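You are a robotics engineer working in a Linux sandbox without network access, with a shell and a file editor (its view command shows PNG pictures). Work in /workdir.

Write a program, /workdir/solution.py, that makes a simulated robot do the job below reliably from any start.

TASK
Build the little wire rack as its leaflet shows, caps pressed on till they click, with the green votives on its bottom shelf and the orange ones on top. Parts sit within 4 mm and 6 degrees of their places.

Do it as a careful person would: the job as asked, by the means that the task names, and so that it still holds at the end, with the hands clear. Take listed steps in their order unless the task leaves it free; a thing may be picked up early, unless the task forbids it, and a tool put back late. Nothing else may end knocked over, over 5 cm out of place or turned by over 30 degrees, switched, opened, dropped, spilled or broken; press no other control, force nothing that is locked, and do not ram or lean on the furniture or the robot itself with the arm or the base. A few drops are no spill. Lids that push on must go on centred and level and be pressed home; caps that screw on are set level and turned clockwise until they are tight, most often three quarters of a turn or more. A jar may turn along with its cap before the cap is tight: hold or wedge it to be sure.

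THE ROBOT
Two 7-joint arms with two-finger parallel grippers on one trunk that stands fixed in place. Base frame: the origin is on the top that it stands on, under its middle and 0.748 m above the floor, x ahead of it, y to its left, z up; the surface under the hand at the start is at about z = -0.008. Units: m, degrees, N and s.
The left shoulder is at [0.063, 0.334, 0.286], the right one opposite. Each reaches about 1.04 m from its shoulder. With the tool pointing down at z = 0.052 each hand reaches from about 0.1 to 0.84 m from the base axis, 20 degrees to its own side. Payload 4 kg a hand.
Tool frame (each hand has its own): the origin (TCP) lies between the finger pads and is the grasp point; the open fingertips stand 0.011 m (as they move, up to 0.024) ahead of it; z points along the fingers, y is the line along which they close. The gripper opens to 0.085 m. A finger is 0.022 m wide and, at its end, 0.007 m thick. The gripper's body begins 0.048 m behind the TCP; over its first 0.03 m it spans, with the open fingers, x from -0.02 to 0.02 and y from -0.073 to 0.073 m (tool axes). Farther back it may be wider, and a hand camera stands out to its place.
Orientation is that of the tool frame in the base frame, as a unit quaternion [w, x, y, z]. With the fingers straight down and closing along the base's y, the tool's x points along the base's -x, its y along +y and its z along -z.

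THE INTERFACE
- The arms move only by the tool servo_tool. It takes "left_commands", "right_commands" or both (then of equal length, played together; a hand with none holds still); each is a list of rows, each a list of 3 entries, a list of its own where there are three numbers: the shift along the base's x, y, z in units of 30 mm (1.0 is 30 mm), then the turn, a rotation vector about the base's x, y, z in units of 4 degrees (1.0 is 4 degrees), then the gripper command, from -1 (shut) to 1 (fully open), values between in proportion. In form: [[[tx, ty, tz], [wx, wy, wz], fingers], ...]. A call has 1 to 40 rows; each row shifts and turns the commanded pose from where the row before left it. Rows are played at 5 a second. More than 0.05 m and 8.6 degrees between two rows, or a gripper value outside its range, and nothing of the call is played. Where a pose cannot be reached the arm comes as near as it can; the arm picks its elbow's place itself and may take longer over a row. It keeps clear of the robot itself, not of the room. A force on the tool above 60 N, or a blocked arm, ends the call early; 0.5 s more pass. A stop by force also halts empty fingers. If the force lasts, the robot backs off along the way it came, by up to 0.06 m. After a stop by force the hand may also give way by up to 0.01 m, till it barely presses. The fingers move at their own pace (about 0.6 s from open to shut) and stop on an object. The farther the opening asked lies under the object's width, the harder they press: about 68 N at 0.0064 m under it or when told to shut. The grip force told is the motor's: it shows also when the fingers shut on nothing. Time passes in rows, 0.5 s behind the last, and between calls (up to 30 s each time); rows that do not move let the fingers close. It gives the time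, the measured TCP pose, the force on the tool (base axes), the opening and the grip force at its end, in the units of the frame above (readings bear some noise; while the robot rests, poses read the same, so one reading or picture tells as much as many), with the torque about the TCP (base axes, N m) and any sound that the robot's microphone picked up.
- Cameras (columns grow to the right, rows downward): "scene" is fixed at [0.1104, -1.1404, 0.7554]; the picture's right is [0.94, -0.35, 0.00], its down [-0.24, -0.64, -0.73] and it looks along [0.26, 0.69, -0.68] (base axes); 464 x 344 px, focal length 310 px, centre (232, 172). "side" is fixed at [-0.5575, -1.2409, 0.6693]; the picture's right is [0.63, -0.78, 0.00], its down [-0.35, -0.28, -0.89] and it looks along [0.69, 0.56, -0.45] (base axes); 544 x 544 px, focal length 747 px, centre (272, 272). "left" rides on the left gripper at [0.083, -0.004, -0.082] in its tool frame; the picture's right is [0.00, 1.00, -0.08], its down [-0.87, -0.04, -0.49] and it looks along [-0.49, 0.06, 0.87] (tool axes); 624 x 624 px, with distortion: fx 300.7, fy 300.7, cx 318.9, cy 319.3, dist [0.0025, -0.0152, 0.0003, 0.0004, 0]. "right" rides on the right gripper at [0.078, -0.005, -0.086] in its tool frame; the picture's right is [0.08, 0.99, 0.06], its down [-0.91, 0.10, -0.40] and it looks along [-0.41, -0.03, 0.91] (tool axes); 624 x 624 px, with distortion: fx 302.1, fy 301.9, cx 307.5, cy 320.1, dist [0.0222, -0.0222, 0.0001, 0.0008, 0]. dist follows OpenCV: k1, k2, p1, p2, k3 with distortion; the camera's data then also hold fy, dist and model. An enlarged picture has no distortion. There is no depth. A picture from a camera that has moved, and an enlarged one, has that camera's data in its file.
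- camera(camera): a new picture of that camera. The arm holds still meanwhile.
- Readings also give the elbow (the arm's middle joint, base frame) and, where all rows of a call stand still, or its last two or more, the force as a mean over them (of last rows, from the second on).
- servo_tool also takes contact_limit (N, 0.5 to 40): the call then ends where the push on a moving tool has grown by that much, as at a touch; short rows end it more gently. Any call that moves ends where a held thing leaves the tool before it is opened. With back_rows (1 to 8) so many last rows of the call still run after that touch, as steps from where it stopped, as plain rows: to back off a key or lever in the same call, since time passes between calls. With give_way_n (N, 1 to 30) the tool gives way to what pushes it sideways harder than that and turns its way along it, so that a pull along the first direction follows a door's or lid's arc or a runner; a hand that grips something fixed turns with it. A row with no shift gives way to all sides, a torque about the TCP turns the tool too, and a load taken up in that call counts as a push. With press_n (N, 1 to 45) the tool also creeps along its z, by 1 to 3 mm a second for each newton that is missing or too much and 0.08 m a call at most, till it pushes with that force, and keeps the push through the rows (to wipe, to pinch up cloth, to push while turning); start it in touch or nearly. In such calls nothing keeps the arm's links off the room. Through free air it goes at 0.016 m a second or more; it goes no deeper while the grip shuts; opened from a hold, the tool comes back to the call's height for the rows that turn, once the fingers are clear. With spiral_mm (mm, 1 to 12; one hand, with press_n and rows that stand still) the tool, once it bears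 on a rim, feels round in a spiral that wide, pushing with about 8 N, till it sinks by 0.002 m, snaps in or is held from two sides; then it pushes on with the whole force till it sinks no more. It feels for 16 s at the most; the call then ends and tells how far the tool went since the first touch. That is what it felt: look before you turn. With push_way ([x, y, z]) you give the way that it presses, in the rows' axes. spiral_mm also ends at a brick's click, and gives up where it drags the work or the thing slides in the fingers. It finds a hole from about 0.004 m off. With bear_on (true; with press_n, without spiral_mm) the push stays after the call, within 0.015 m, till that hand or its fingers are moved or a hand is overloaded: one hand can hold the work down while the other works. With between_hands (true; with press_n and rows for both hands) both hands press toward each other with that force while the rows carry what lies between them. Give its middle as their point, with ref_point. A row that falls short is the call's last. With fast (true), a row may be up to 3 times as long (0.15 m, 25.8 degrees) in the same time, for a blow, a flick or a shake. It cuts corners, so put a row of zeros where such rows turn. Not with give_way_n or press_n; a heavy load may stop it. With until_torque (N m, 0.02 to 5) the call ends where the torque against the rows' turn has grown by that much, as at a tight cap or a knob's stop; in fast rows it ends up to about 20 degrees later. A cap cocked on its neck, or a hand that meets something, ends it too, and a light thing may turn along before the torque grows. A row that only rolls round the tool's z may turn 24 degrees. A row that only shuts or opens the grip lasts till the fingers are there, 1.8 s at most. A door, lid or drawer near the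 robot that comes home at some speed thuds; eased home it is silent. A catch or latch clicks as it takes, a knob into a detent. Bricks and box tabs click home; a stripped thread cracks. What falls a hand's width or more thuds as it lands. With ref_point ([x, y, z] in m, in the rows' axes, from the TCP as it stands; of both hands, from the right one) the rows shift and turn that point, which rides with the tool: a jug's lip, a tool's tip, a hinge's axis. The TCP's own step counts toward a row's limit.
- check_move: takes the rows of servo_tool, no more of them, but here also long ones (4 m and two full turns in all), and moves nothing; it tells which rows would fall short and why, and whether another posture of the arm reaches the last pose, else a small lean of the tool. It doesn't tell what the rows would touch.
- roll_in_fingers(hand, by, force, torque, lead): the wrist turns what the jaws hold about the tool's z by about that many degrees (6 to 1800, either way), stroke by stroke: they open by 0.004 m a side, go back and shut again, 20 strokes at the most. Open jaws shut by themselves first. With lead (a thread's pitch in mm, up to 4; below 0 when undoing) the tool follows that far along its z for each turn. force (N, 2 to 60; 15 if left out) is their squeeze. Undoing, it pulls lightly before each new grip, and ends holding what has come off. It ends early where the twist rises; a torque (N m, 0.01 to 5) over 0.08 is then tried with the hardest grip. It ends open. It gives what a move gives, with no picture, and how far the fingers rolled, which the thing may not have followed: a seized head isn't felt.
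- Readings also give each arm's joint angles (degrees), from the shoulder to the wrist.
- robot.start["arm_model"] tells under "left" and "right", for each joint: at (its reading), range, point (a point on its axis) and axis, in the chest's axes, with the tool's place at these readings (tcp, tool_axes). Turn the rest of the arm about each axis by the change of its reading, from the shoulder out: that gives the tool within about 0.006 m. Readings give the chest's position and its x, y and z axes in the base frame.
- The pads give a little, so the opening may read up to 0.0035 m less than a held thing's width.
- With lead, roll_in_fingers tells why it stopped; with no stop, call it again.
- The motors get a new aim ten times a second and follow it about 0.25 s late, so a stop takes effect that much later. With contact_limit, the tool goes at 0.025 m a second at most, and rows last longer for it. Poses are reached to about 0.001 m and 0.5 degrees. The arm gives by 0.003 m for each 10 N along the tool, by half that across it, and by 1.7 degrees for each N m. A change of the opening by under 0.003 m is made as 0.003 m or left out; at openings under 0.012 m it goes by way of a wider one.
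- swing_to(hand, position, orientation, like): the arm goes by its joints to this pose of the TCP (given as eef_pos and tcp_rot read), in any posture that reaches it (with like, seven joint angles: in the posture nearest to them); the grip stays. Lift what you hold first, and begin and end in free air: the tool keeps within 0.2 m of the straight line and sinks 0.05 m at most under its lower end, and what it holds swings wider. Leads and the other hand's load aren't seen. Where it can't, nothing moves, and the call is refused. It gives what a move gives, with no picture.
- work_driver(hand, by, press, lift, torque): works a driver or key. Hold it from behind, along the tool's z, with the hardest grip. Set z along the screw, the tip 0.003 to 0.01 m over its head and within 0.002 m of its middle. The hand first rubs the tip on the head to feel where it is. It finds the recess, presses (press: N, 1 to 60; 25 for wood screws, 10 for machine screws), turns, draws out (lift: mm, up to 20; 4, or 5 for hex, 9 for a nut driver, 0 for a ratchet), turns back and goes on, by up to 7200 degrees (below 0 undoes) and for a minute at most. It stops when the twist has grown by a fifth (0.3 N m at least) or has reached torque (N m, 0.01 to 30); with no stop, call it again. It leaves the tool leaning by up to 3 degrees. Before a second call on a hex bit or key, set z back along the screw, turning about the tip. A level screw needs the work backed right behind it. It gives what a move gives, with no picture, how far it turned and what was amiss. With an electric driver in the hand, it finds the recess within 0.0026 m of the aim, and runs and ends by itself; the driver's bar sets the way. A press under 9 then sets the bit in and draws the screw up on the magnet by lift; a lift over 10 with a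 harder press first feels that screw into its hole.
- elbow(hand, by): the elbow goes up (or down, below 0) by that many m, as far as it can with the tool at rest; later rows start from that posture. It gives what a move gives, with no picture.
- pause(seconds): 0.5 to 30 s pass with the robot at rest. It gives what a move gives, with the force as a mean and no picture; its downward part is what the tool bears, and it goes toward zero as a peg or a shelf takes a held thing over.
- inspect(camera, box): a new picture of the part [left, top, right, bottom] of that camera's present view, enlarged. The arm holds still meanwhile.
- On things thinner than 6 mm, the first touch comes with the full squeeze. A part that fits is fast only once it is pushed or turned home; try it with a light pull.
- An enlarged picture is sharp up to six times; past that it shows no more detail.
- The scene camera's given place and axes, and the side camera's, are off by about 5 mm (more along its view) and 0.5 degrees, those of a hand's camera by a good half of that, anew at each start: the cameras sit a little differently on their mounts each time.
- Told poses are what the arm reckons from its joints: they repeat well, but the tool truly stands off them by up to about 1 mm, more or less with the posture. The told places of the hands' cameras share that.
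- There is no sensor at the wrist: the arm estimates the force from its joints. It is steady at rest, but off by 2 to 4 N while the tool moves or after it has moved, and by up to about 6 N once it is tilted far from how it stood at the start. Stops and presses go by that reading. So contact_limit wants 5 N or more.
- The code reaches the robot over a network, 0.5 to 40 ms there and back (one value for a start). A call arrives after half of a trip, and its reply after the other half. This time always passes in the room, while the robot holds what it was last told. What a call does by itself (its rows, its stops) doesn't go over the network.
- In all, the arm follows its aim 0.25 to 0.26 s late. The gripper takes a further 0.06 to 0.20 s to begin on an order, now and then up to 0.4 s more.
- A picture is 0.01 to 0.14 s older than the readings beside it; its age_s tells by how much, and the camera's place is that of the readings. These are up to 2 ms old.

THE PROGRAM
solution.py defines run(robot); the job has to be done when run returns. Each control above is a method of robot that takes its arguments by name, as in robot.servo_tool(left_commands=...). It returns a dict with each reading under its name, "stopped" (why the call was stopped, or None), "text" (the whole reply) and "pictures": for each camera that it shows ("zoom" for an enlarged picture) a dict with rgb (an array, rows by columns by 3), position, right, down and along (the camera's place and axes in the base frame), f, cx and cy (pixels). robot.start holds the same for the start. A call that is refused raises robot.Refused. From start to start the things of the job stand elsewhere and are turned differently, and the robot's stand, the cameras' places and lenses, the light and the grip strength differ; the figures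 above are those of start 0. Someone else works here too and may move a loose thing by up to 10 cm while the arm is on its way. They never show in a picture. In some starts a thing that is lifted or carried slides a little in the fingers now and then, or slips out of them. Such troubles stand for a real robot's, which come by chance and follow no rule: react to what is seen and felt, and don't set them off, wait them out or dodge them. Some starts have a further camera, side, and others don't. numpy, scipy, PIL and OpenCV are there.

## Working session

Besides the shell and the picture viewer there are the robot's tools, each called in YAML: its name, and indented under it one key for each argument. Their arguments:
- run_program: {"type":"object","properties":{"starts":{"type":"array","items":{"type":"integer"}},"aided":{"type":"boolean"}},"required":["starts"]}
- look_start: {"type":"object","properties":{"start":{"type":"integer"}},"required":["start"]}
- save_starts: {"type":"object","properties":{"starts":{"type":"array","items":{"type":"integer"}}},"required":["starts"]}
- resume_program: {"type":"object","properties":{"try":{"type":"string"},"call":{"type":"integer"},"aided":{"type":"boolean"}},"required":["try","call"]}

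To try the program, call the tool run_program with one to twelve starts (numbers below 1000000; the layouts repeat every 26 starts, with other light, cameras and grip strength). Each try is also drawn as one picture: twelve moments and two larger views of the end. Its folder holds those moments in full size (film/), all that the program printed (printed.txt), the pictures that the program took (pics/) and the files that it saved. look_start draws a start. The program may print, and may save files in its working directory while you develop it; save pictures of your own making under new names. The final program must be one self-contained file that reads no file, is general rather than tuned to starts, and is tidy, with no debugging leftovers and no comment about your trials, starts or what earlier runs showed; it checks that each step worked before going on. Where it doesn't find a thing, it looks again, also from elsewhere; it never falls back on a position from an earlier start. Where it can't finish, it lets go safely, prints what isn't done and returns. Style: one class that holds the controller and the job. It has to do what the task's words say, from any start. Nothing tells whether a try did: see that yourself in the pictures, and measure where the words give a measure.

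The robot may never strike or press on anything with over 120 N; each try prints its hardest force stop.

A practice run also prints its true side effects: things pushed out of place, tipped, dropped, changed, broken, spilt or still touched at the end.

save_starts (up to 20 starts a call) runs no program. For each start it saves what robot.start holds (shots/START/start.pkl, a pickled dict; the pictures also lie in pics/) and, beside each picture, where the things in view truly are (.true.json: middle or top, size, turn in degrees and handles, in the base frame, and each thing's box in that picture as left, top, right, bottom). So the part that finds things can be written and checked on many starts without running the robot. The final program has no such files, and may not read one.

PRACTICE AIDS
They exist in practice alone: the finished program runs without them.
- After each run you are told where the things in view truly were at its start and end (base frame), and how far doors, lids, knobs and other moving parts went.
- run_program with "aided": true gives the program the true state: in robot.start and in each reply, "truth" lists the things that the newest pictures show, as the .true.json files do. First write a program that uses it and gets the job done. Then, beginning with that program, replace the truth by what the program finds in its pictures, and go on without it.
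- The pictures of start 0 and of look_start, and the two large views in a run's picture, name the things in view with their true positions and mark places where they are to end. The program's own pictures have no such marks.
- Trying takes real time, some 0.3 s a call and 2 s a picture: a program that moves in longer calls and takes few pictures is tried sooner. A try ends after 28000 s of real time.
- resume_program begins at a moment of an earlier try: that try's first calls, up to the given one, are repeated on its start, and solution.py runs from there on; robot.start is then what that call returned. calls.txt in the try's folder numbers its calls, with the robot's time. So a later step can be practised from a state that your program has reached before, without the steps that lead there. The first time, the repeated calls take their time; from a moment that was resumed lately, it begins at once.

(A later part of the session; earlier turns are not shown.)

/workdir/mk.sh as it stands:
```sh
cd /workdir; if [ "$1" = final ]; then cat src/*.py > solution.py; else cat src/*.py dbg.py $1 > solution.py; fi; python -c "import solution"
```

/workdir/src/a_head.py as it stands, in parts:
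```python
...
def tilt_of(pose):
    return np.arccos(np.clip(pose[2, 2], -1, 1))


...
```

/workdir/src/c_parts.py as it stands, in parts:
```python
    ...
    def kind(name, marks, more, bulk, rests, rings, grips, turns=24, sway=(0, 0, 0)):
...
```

```bash
cd /workdir && sed -n 290,550p src/g_job.py; cat dbg.py
```

```text
                tools = [(spin, pose @ upright((0, 0, 0), spin) @ grip.pose) for spin in kind.spins]
                rated = [(station_cost(hand, tool, empty, laden, blocks, self.table), spin, posture(hand, tool)[6])
                         for spin, tool in tools]
                return [station for station in rated if cost + station[0] < best.cost]

            ends = stations(self.rack.pose @ place, *parts[:len(parts) == 1])
            plans = [Record(cost=cost + start[0] + end[0] + 0.1 * abs(start[2] - end[2]), hand=hand, part=part, grip=grip,
                            spin=upright((0, 0, 0), start[1]), place=place @ upright((0, 0, 0), end[1]))
                     for part in parts if ends for start, end in itertools.product(stations(part.pose, part), ends)]
            plans = sorted(plans, key=lambda plan: plan.cost)[:3]
            best = next((plan for plan in plans if plan.cost < best.cost and self.passable(plan, laden, gone)), best)
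        return best

    def passable(self, plan, laden, gone):
        """Whether the laden arm has a way from the part to the place, past the other arm where that parks."""
        start, end = plan.part.pose @ plan.spin @ plan.grip.pose, self.rack.pose @ plan.place @ plan.grip.pose
        other = self.other(plan.hand)
        blocks = self.obstacles(plan.part, *gone) + arm_blocks(other, self.parking(other))
        return bool(route(plan.hand, shifted(start, LIFT * Z), hovering(end), laden, blocks, self.table))

    def free_places(self):
        """A few places on the table, in the rack's frame, that lie among the kit's parts and have the most room."""
        blocks = self.obstacles() + [solid for hand in self.hands for solid in column_blocks(hand)]
        middle, rated, points = np.mean([solid.pose[:3, 3] for solid in self.holders], axis=0), [], []
        for x, y in itertools.product(np.arange(-0.36, 0.37, 0.02), repeat=2):
            point = np.array([middle[0] + x, middle[1] + y, self.table])
            if cv2.pointPolygonTest(self.ground, point[:2].tolist(), False) > 0:
                space = min(clearance(point[None] + 0.01 * Z, blocks, enough=0.08), apart(point, self.rack.pose[:3, 3]) - 0.13,
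                            *(apart(point, hand.shoulder) - 0.2 for hand in self.hands))
                rated += [(space - 0.1 * np.hypot(x, y), point)] * int(space > 0.035)
        for _, point in sorted(rated, key=lambda item: -item[0]):
            points += [point] * all(apart(point, other) > 0.07 for other in points)
        return [inverse(self.rack.pose) @ frame(point) for point in points[:6]]

    # ------------------------------------------------------------ handling a part

    def locate(self, hand, part, marks, needed=1):
        pose = self.measure(hand, marks, part.pose, 8 * MM, part.kind.slack * (1, 1, 4 if needed > 1 else 1, 1, 1, 1), needed)
        if pose is None:
            raise Setback(f"a {part.kind.name} is not where it should be")
        return pose

    def look_at(self, part, hands):
        hand = self.look_from_above(part.pose, part.kind.whole.at.mean(0), hands)
        return self.locate(hand, part, part.kind.marks, min(len(part.kind.marks), 3))

    def pick(self, plan):
        hand, part, grip, kind = plan.hand, plan.part, plan.grip, plan.part.kind
        station = plan.spin @ grip.pose
        if len(kind.spins) == 2:
            part.pose = self.look_at(part, [hand])
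        self.travel(hand, backed(part.pose @ station))
        pose = self.locate(hand, part, kind.held or kind.waiting)
        if len(kind.spins) > 2:
            part.pose = pose
        elif apart((pose @ station)[:3, 3], (part.pose @ station)[:3, 3]) > 2.5 * MM:
            raise Setback(f"a {kind.name} has moved")
        tool, hand.grip, hand.opening = part.pose @ station, grip, grip.opening
        self.move(hand, backed(tool, 0.04), step=0.008)
        self.move(hand, tool, step=0.004, contact_limit=10)
        if np.linalg.norm((hand.tool - tool)[:3, 3]) > 2.5 * MM:
            raise Setback(f"the fingers met something on their way to a {kind.name}")
        self.set_fingers(hand, grip.width - 5 * MM if kind.name == "votive" else 0.0)
        if not max(grip.width - 4 * MM, MM) < hand.width < grip.width + 3 * MM:
            raise Setback(f"the fingers missed a {kind.name}")
        hand.load, hand.hold = part, inverse(hand.tool) @ part.pose @ plan.spin
        hand.hold[1, 3] = inverse(grip.pose)[1, 3]
        plan.origin = inverse(self.rack.pose) @ part.pose @ plan.spin
        self.move(hand, shifted(hand.tool, LIFT * Z), step=0.006, rest=0)

    def press(self, hand, force, done):
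        """Push down a little harder each time, without drifting sideways, till done() or the force is reached."""
        start, pushed = hand.tool[:3, 3], np.zeros(3)
        while not done() and hand.force[2] < force and pushed[2] > -0.035:
            shift = 0.7 * (start - hand.tool[:3, 3]) * (1, 1, 0) - 1.5 * MM * Z
            pushed += shift
            if not self.move(hand, shifted(hand.tool, shift), rest=1):
                return
        sunk = (start - hand.tool[:3, 3]) * Z
        if pushed.any():
            self.move(hand, shifted(hand.tool, -pushed - sunk), step=3 * MM)

    def seat(self, hand, tool, depth):
        """Lower the held part till it bears, feeling round if it catches; tells whether the tool got to the pose."""
        def proud():
            return (hand.tool - tool)[2, 3]

        self.move(hand, shifted(tool, (depth + 0.04) * Z), step=0.008)
        if not all(self.move(hand, shifted(tool, (depth + gap) * Z), step=0.004, contact_limit=8) for gap in (0.012, 0.004)):
            return False
        free, lowest = hand.force[2], tool[2, 3] - 7 * MM
        bears = self.touch_down(hand, lowest)
        if depth and proud() > 3 * MM:
            self.move(hand, rest=5, press_n=10, spiral_mm=3, push_way=[0, 0, -1])
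            bears = proud() > -3 * MM and self.touch_down(hand, lowest)
        if bears and proud() < depth - 3 * MM:
            self.press(hand, free + 15, lambda: proud() < 1.5 * MM)
        return bears and -5 * MM < proud() < 3.5 * MM

    def put(self, hand, step, place):
        """Bring the held part to the place and seat it. If it can't be seen in the fingers, try to either side too."""
        kind = hand.load.kind
        footprint = blocks_of(Record(kind=kind, pose=place))
        seats = [mark for mark in step.marks if clearance(mark.offset[None], footprint) < MM]
        for aside in 0, 5 * MM, -5 * MM:
            self.travel(hand, hovering(self.rack.pose @ place @ inverse(hand.hold), 0.1 if kind.name == "shelf" else 0.065))
            seen = self.feel(hand)
            nearest = sorted(seats, key=lambda mark: apart(apply(self.rack.pose, mark.offset), apply(hand.tool, 0.08 * X)))
            for mark in nearest[:2]:
                if (pose := self.measure(hand, [mark], self.rack.pose, 6 * MM, STANDING * (1, 1, 0, 0, 0, 0))) is not None:
                    self.set_rack(pose)
                    break
            tool = self.rack.pose @ place @ inverse(hand.hold) @ frame((not seen) * aside * X)
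            if self.seat(hand, tool, step.depth):
                return
            self.move(hand, shifted(hand.tool, ((tool - hand.tool)[2, 3] + step.depth + 0.015) * Z), step=0.006)
        raise Setback(f"a {kind.name} would not go into its place")

    def release(self, hand):
        hand.load = None
        if hand.grip:
            opening, hand.grip = hand.grip.opening, None
            self.set_fingers(hand, max(opening, hand.width + 3 * MM))
            self.move(hand, backed(hand.tool, 0.02), backed(hand.tool), step=0.008)

    def put_back(self, plan):
        """Free the hand after a setback: what it still holds goes back to where it came from, or onto the table."""
        hand, holder = plan.hand, Record(depth=STUD * MM * bool(plan.part.kind.rests), marks=[])
        for step, place in [(holder, plan.origin), *((SET_DOWN, place) for place in self.free_places())] if hand.load else ():
            with contextlib.suppress(Setback):
                self.travel(hand, hovering(self.rack.pose @ place @ inverse(hand.hold)))
                self.seat(hand, self.rack.pose @ place @ inverse(hand.hold), step.depth)
                break
        self.release(hand)

    def click(self, hand, cap):
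        """Press a cap home with the shut fingertips."""
        axes = hand.tool[:3, :3]
        tips = (-9 * MM * np.sign(round(axes[2, 0], 1)), 0, fingertip(0))
        tool = frame(apply(cap.pose, CAP * self.scale * MM * Z) - axes @ tips, axes)
        self.set_fingers(hand, 0.0)
        for force in 46, 52:
            self.move(hand, shifted(tool, 0.012 * Z), step=0.008)
            self.move(hand, shifted(tool, 0.006 * Z))
            force += hand.force[2]
            if self.touch_down(hand, tool[2, 3] - 6 * MM):
                self.press(hand, force, lambda: self.clicked)
            self.move(hand, shifted(hand.tool, 0.01 * Z), backed(tool, 0.045), step=0.008)
            if self.clicked:
                return
        raise Setback("a cap did not click")

    def carry(self, plan, step=SET_DOWN):
        """Take the part to the place, and check that it sits there; tells whether it does."""
        hand, part = plan.hand, plan.part
        try:
            self.pick(plan)
            self.clicked = False
            self.put(hand, step, plan.place)
            self.release(hand)
            part.place, part.pose = plan.place, self.rack.pose @ plan.place
            part.kind = min(part.kind.attitudes, key=lambda kind: abs(tilt_of(kind.lie) - tilt_of(part.pose)))
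            if part.kind.name == "cap" and step.depth:
                if not self.clicked:
                    self.click(hand, part)
                return True
            pose = self.look_at(part, [hand]) if len(part.kind.spins) == 2 else self.locate(hand, part, part.kind.marks)
            if step is SET_DOWN:
                part.pose = pose
            elif not sits(part.kind, pose, part.pose):
                raise Setback(f"a {part.kind.name} is off its place")
            return True
        except Setback as setback:
            print(f"Setback: {setback}; looking again.")
            self.put_back(plan)
            self.find_again(part)
            return False

    # ------------------------------------------------------------ the steps

    def waiting_for(self, step):
        return [part for part in self.loose if part.kind is self.kit[step.name]
                and (not step.colour or (part.redness > 0.2) == (step.colour == "orange"))]

    def cost_later(self, part, place, steps):
        """How hard it will be to bring the part to the place once these steps are done."""
        coming = [solid for step in steps for place in step.places
                  for solid in blocks_of(Record(kind=self.kit[step.name], pose=self.rack.pose @ place))]
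        return min(self.choose([part], place, coming, [part for step in steps for part in self.waiting_for(step)]).cost, 100)

    def clear_site(self):
        """Move aside the caps and votives that the rising rack would shut in."""
        for step in self.steps[5], self.steps[7]:
            for _ in range(len(step.places) + 1):
                near = [part for part in self.waiting_for(step) if apart(part.pose[:3, 3], self.rack.pose[:3, 3]) < 0.25]
                shut_in = [part for part in near if self.cost_later(part, frame(0.24 * Z), self.steps[:5]) > 4]
                plans = (self.choose(shut_in, place) for place in self.free_places() if shut_in)
                plan = next((plan for plan in plans if plan.cost < np.inf), None)
                if not plan:
                    break
                self.carry(plan)

    def fit(self, step, place):
        """Get a part into this place of the rack."""
        for attempt in range(6):
            if attempt or not step.done:
                self.find_rack(step)
            parts = self.waiting_for(step)
            if not parts:
                raise Setback(f"no {step.name} is to be seen")
            if step is self.steps[2]:
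                plan = min((self.choose([part], place) for part in parts),
                           key=lambda plan: plan.cost - self.cost_later(plan.part, self.steps[4].places[0], self.steps[:4]))
            else:
                plan = self.choose(parts, place)
            if plan.cost == np.inf:
                raise Setback(f"no hand can bring a {step.name} to its place")
            if self.carry(plan, step):
                return plan.part
        raise Setback(f"a {step.name} could not be fitted")

    def prepare(self):
        for hand in self.hands:
            self.move(hand, *climb(hand, hand.tool, 0.42))
        self.survey()
        if self.missing("footed shelf"):
            raise Setback("the footed shelf is not to be seen")
        self.ground = cv2.convexHull(np.float32([part.pose[:2, 3] for part in self.loose]))
        self.rack = next(part for part in self.loose if part.kind.name == "footed shelf")
        self.rack.place, self.loose, self.fitted = np.eye(4), without(self.loose, self.rack), [self.rack]
        self.clear_site()

    def assemble(self):
        for step in self.steps:
            for place in step.places[len(step.done):]:
                part = self.fit(step, place)
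                self.loose = without(self.loose, part)
                self.fitted.append(part)
                step.done.append(part)

    def build(self):
        try:
            self.prepare()
            self.assemble()
            print("The rack is built and stocked.")
        except (Setback, self.robot.Refused) as trouble:
            undone = [f"{len(step.places) - len(step.done)} x {step.colour or ''} {step.name}".replace("  ", " ")
                      for step in self.steps or make_steps(1.0) if len(step.done) < len(step.places)]
            print(f"Stopped: {trouble}. Not fitted: {', '.join(undone)}.")
        for hand in self.hands:
            with contextlib.suppress(Setback, self.robot.Refused):
                self.release(hand)
                self.park(hand)


def run(robot):
    RackBuilder(robot).build()


# ======== development logging (not part of the final program)
import time as _t, os as _os, pickle as _pk, traceback as _tb, resource as _rs
cv2.setNumThreads(1)
np.set_printoptions(precision=1,suppress=True,linewidth=220,floatmode='fixed')
_LOG=open('log.txt','w',buffering=1);_S=Record(n=0,calls=0,clock=0,t0=_t.time(),pics=None,depth=0)
def log(*a): print(f'{_S.calls}|{_S.clock:.0f}',*a,file=_LOG)
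def p6(T): return np.r_[T[:3,3]/MM,rotvec(T[:3,:3])/DEG]
def _wrap(name,before=None,after=None):
    f=getattr(RackBuilder,name,None)
    if f is None: return
    def g(s,*a,**k):
        if before: before(s,*a,**k)
        try: r=f(s,*a,**k)
        except Setback as e: log('!!',name,e);raise
        if after: after(s,r,*a,**k)
        return r
    setattr(RackBuilder,name,g)
class _Rob:
    def __init__(s,r): s._r=r
    def __getattr__(s,name):
        f=getattr(s._r,name)
        if name not in('servo_tool','swing_to','inspect','pause','camera','check_move'): return f
        def g(**k):
            _S.calls+=1;r=f(**k);_S.clock=r.get('clock',_S.clock)
            if 'truth' in r and r['truth']: _S.truth=r['truth']
            if name in('inspect','camera','check_move'): return r
            h=k.get('hand') or [x for x in k if 'commands' in x][0][:-9]
            ex={a:v for a,v in r.items() if not a.startswith(('left','right','chest','text','pictures','truth','clock')) and v}
            if 'as much as was asked' in str(ex.get('stopped')): ex['stopped']='touch'
            ex={a:(v.split('): ')[-1][:40] if a=='stopped' else v) for a,v in ex.items() if not a.startswith('stopped in')}
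            q=np.array(r[h+'_joint angles']).round().astype(int)
            log('   ',name[:5],h[0],np.array(r[h+'_eef_pos'])/MM,'F',np.array(r[h+'_ft_force']),'w',round(r[h+'_gripper_width']/MM,1),r[h+'_finger_force'],'q',q,'*' if ex else '',ex or '')
            return r
        return g
_sight=sight
def sight(view,mark,pose,reach,*a,**k):
    g=_sight(view,mark,pose,reach,*a,**k)
    if _S.pics is not None: _S.pics.append((view,mark,g))
    return g
def _draw(view,items,name):
    im=view.rgb[...,::-1].astype(np.float32);im=np.clip(im*(120/max(np.median(im.max(2)),40)),0,255).astype(np.uint8).copy();im[(view.hidden>0)&(np.indices(view.hidden.shape).sum(0)%8==0),0]=200
    for (sh,T),col in zip(items,[(0,255,0),(0,0,255),(255,255,0)]):
        for p in outline(sh,T,view)[1]: cv2.circle(im,tuple(np.round(p*16).astype(int).tolist()),18,col,-1,cv2.LINE_AA,4)
    _os.makedirs('o',exist_ok=True);cv2.imwrite(f'o/{name}.jpg',im)
def _mb(s,*a,**k): _S.pics=[]
def _ma(s,r,hand,marks,pose,*a,**k):
    P,_S.pics=_S.pics,None;tag=_tb.extract_stack()[-3].name;n0=_S.n+1
    for v,m,g in P:
        _S.n+=1;_draw(v,([(m.shape,g.pose)] if g else [])+([(m.shape,r@frame(m.offset))] if r is not None else []),f'{_S.n:03d}')
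    log('  M',tag,f'#{n0}','NONE' if r is None else p6(inverse(pose)@r),' '.join('-' if not g else f'{100*g.match:.0f}'+('' if r is None else f'/{np.linalg.norm(miss(g,apply(r,g.offset)))/MM:.1f}/{(apply(r,g.offset)-g.point)@unit(g.point-g.eye)/MM:.0f}') for v,m,g in P))
_wrap('measure',_mb,_ma)
def _sv(s,r,*a,**k):
    log('SURVEY',s.scale and round(s.scale,4),round(s.table/MM,1),[(p.kind.name[:2],int(100*p.match)) for p in s.loose],'MB',_rs.getrusage(0).ru_maxrss>>10,'real',int(_t.time()-_S.t0))
    log('   ',[(p.kind.name[:2],*(p.pose[:2,3]/MM).round().astype(int).tolist()) for p in s.loose])
_wrap('survey',None,_sv)
_held_pose=held_pose
def held_pose(shots,kind,pose,tool):
    whole,pivot=kind.whole,inverse(pose)@tool;t=_t.process_time();r=_held_pose(shots,kind,pose,tool);n0=_S.n+1
    if not shots: return r
    for v,m in shots: _S.n+=1;_draw(v,[(whole,pose)]+([(whole,r)] if r is not None else []),f'{_S.n:03d}')
    log('  M feel',f'#{n0}','NONE' if r is None else p6(inverse(pose@pivot)@r@pivot),r is not None and int(100*edge_match(whole,r,[w for v,m in shots if (w:=window_on(v,whole,r,MM))])),'%.1fs'%(_t.process_time()-t))
    return r
def _save(s,*a,**k):
    _os.makedirs('st',exist_ok=True);d={k:v for k,v in vars(s).items() if k!='robot'};L=[h.lens for h in s.hands]
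    for h in s.hands: h.lens=(None,*h.lens[1:])
    _pk.dump(d,open(f'st/{_S.calls}.pkl','wb'))
    for h,l in zip(s.hands,L): h.lens=l
def _cb(s,b,*a,**k):
    _save(s);A=b.part.pose@b.spin@b.grip.pose;B=s.rack.pose@b.place@b.grip.pose
    log('PLAN',b.part.kind.name,b.hand.name,b.part.pose[:3,3]/MM,'cost %.1f tilt %.0f %.0f part %.0f %.0f'%(b.cost,180-tilt_of(A)/DEG,180-tilt_of(B)/DEG,tilt_of(b.part.pose)/DEG,tilt_of(b.place)/DEG),'' if a else 'ASIDE')
_wrap('carry',_cb,lambda s,r,*a,**k:log('CARRY',r));_wrap('find_again',_save)
_wrap('calibrate',None,lambda s,r,h:log('CAL',h.name,p6(h.mount@inverse(h.told_mount))))
_wrap('seat',None,lambda s,r,h,T,d:log('SEAT',r,(h.tool-T)[:3,3]/MM))
for _n in('pick','put','click','fly','locate'):_wrap(_n)
_wrap('find_rack',lambda s,st:log('STEP',st.name))
def print(*a,_p=print,**k):
    _p(*a,**k)
    if 'file' not in k: log('PRINT',*a)
_CFG=eval(open('/workdir/cfg.txt').read());_START=int('0'+(_os.getcwd().split('_start')+[''])[1])
if _CFG.get('state'):
    def _init(s,robot):
        vars(s).update(_pk.load(open('/workdir/runs/%s/st/%d.pkl'%_CFG['state'],'rb')));s.robot=robot;s.note(robot.start);_S.calls=_CFG['state'][1]
        for h in s.hands: h.lens=(np.zeros((624,624,3),np.uint8),*h.lens[1:])
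        s.kit=make_kit(s.scale)
        for p in s.loose+s.fitted: p.kind=min(s.kit[p.kind.name].attitudes,key=lambda k:abs(tilt_of(k.lie)-tilt_of(p.kind.lie)))
        old,s.steps=s.steps,make_steps(s.scale)
        for a,b in zip(old,s.steps): b.done=a.done
    RackBuilder.__init__=_init;RackBuilder.prepare=lambda s:exec(_CFG.get('then',''),globals(),dict(s=s))
_run=run
def run(robot):
    try: _run(_Rob(robot))
    except Exception: log(_tb.format_exc());raise
    finally: log('END real',int(_t.time()-_S.t0),'cpu',int(_t.process_time()),'MB',_rs.getrusage(0).ru_maxrss>>10)
```

```bash
cd /workdir && python - <<'E'
import re
s=open('src/g_job.py').read()
s=s.replace("            part.kind = min(part.kind.attitudes, key=lambda kind: abs(tilt_of(kind.lie) - tilt_of(part.pose)))\n","")
open('src/g_job.py','w').write(s)
s=open('dbg.py').read()
s=s.replace("p.kind=min(s.kit[p.kind.name].attitudes,key=lambda k:abs(tilt_of(k.lie)-tilt_of(p.kind.lie)))","p.kind=s.kit[p.kind.name].fallen if hasattr(p.kind,'sparse') else s.kit[p.kind.name]")
open('dbg.py','w').write(s)
E
cat p1.py; cat cfg.txt; sh mk.sh; cat lg.sh; df -h /workdir | tail -1; du -sh runs
```

```text
# offline dry run of the planner on found/*.pkl
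from dev import *
class Dry(RackBuilder):
    def __init__(s,n):
        F=pickle.load(open(f'found/{n}.pkl','rb'));st=pickle.load(open(f'shots/{n}/start.pkl','rb'))
        super().__init__(Record(start=st));s.scale,s.table=F['scale'],F['table'];s.kit=make_kit(s.scale);s.steps=make_steps(s.scale);s.out=[]
        boards=[Record(**b) for b in F['leaflets']]
        s.fixtures+=boards+[block(upright(b.pose[:3,3],yaw_of(b.pose))@frame(.28*Y),-1,1,(1.5,.2)) for b in boards[:1]]
        G=[np.array(t['centre']) for t in truth(n) if 'green' in t['name']]
        s.loose=[Record(kind=s.kit[k],pose=P,redness=float(min(apart(g,P[:3,3]) for g in G)>.01)) for k,P in F['parts']]
        s.rack=s.loose.pop([p.kind.name for p in s.loose].index('footed shelf'));s.rack.place=np.eye(4);s.fitted=[s.rack]
        s.note_holders(s.loose);s.ground=cv2.convexHull(np.float32([p.pose[:2,3] for p in s.loose+s.fitted]))
        for h in s.hands: h.tool=s.lookout(h,PARKED[h.name],.34,.42);h.parked=h.side<0
    def move(s,h,*P,**k):
        if P: h.tool=P[-1]
        return True
    def swing(s,h,T): h.tool=T;return True
    def find_rack(s,st): s.look_from_above(s.rack.pose,np.mean([m.offset for m in st.marks],0),s.hands)
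    def locate(s,h,p,*a): return p.pose
    def carry(s,P,st=None):
        h,part=P.hand,P.part;tag=part.kind.name[:3]+'>'*(not st)
        A=part.pose@P.spin@P.grip.pose;B=s.rack.pose@P.place@P.grip.pose;e=hand_balls(P.grip.opening)
        g=[room(h,A,e,s.obstacles(part),.02)/MM,room(h,B,e,s.obstacles(part),.02)/MM];t=180-tilt_of(A)/DEG
        if t>1 or min(g)<5 or h.side<0 or not st or 'she' in tag: s.out.append(f'{tag}{"L"*(h.side<0)}:{t:.0f}/{g[0]:.0f}/{g[1]:.0f}'+(f'/c{P.grip.cost:.0f}' if 'she' in tag else ''))
        h.width=P.grip.opening
        try:
            if len(part.kind.spins)==2: s.look_at(part,[h])
            s.travel(h,backed(A));h.load,h.hold,h.tool=part,inverse(P.grip.pose),shifted(A,LIFT*Z);s.travel(h,hovering(B,.1 if 'she' in tag else .065))
        except Setback as e: s.out.append(f'**{tag} {e}**')
        h.load=None;part.place=P.place;part.pose=s.rack.pose@P.place
        part.kind=min(part.kind.attitudes,key=lambda k:abs(tilt_of(k.lie)-tilt_of(part.pose)));return True
if __name__=='__main__':
  for n in map(int,sys.argv[1:]):
    t=time.time();d=Dry(n)
    try: d.clear_site();d.assemble()
    except Setback as e: d.out.append(f'**{e}**')
    print(n,'%.0fs'%(time.time()-t),*[o for o in d.out if 'she' in o or '*' in o or '>' in o],flush=True)
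{}
# usage: lg.sh run from to
awk -F'|' -v a=$2 -v b=$3 '$1>=a && $1<=b' /workdir/runs/$1*/log.txt | sed 's/  */ /g;s/\[ /[/g' | if [ -z "$4" ]; then sed 's/ q \[[^]]*\]//'; else cat; fi | cut -c1-${W:-170}
/dev/vda        252G  6.5G   75G   8% /
4.8G	runs
```

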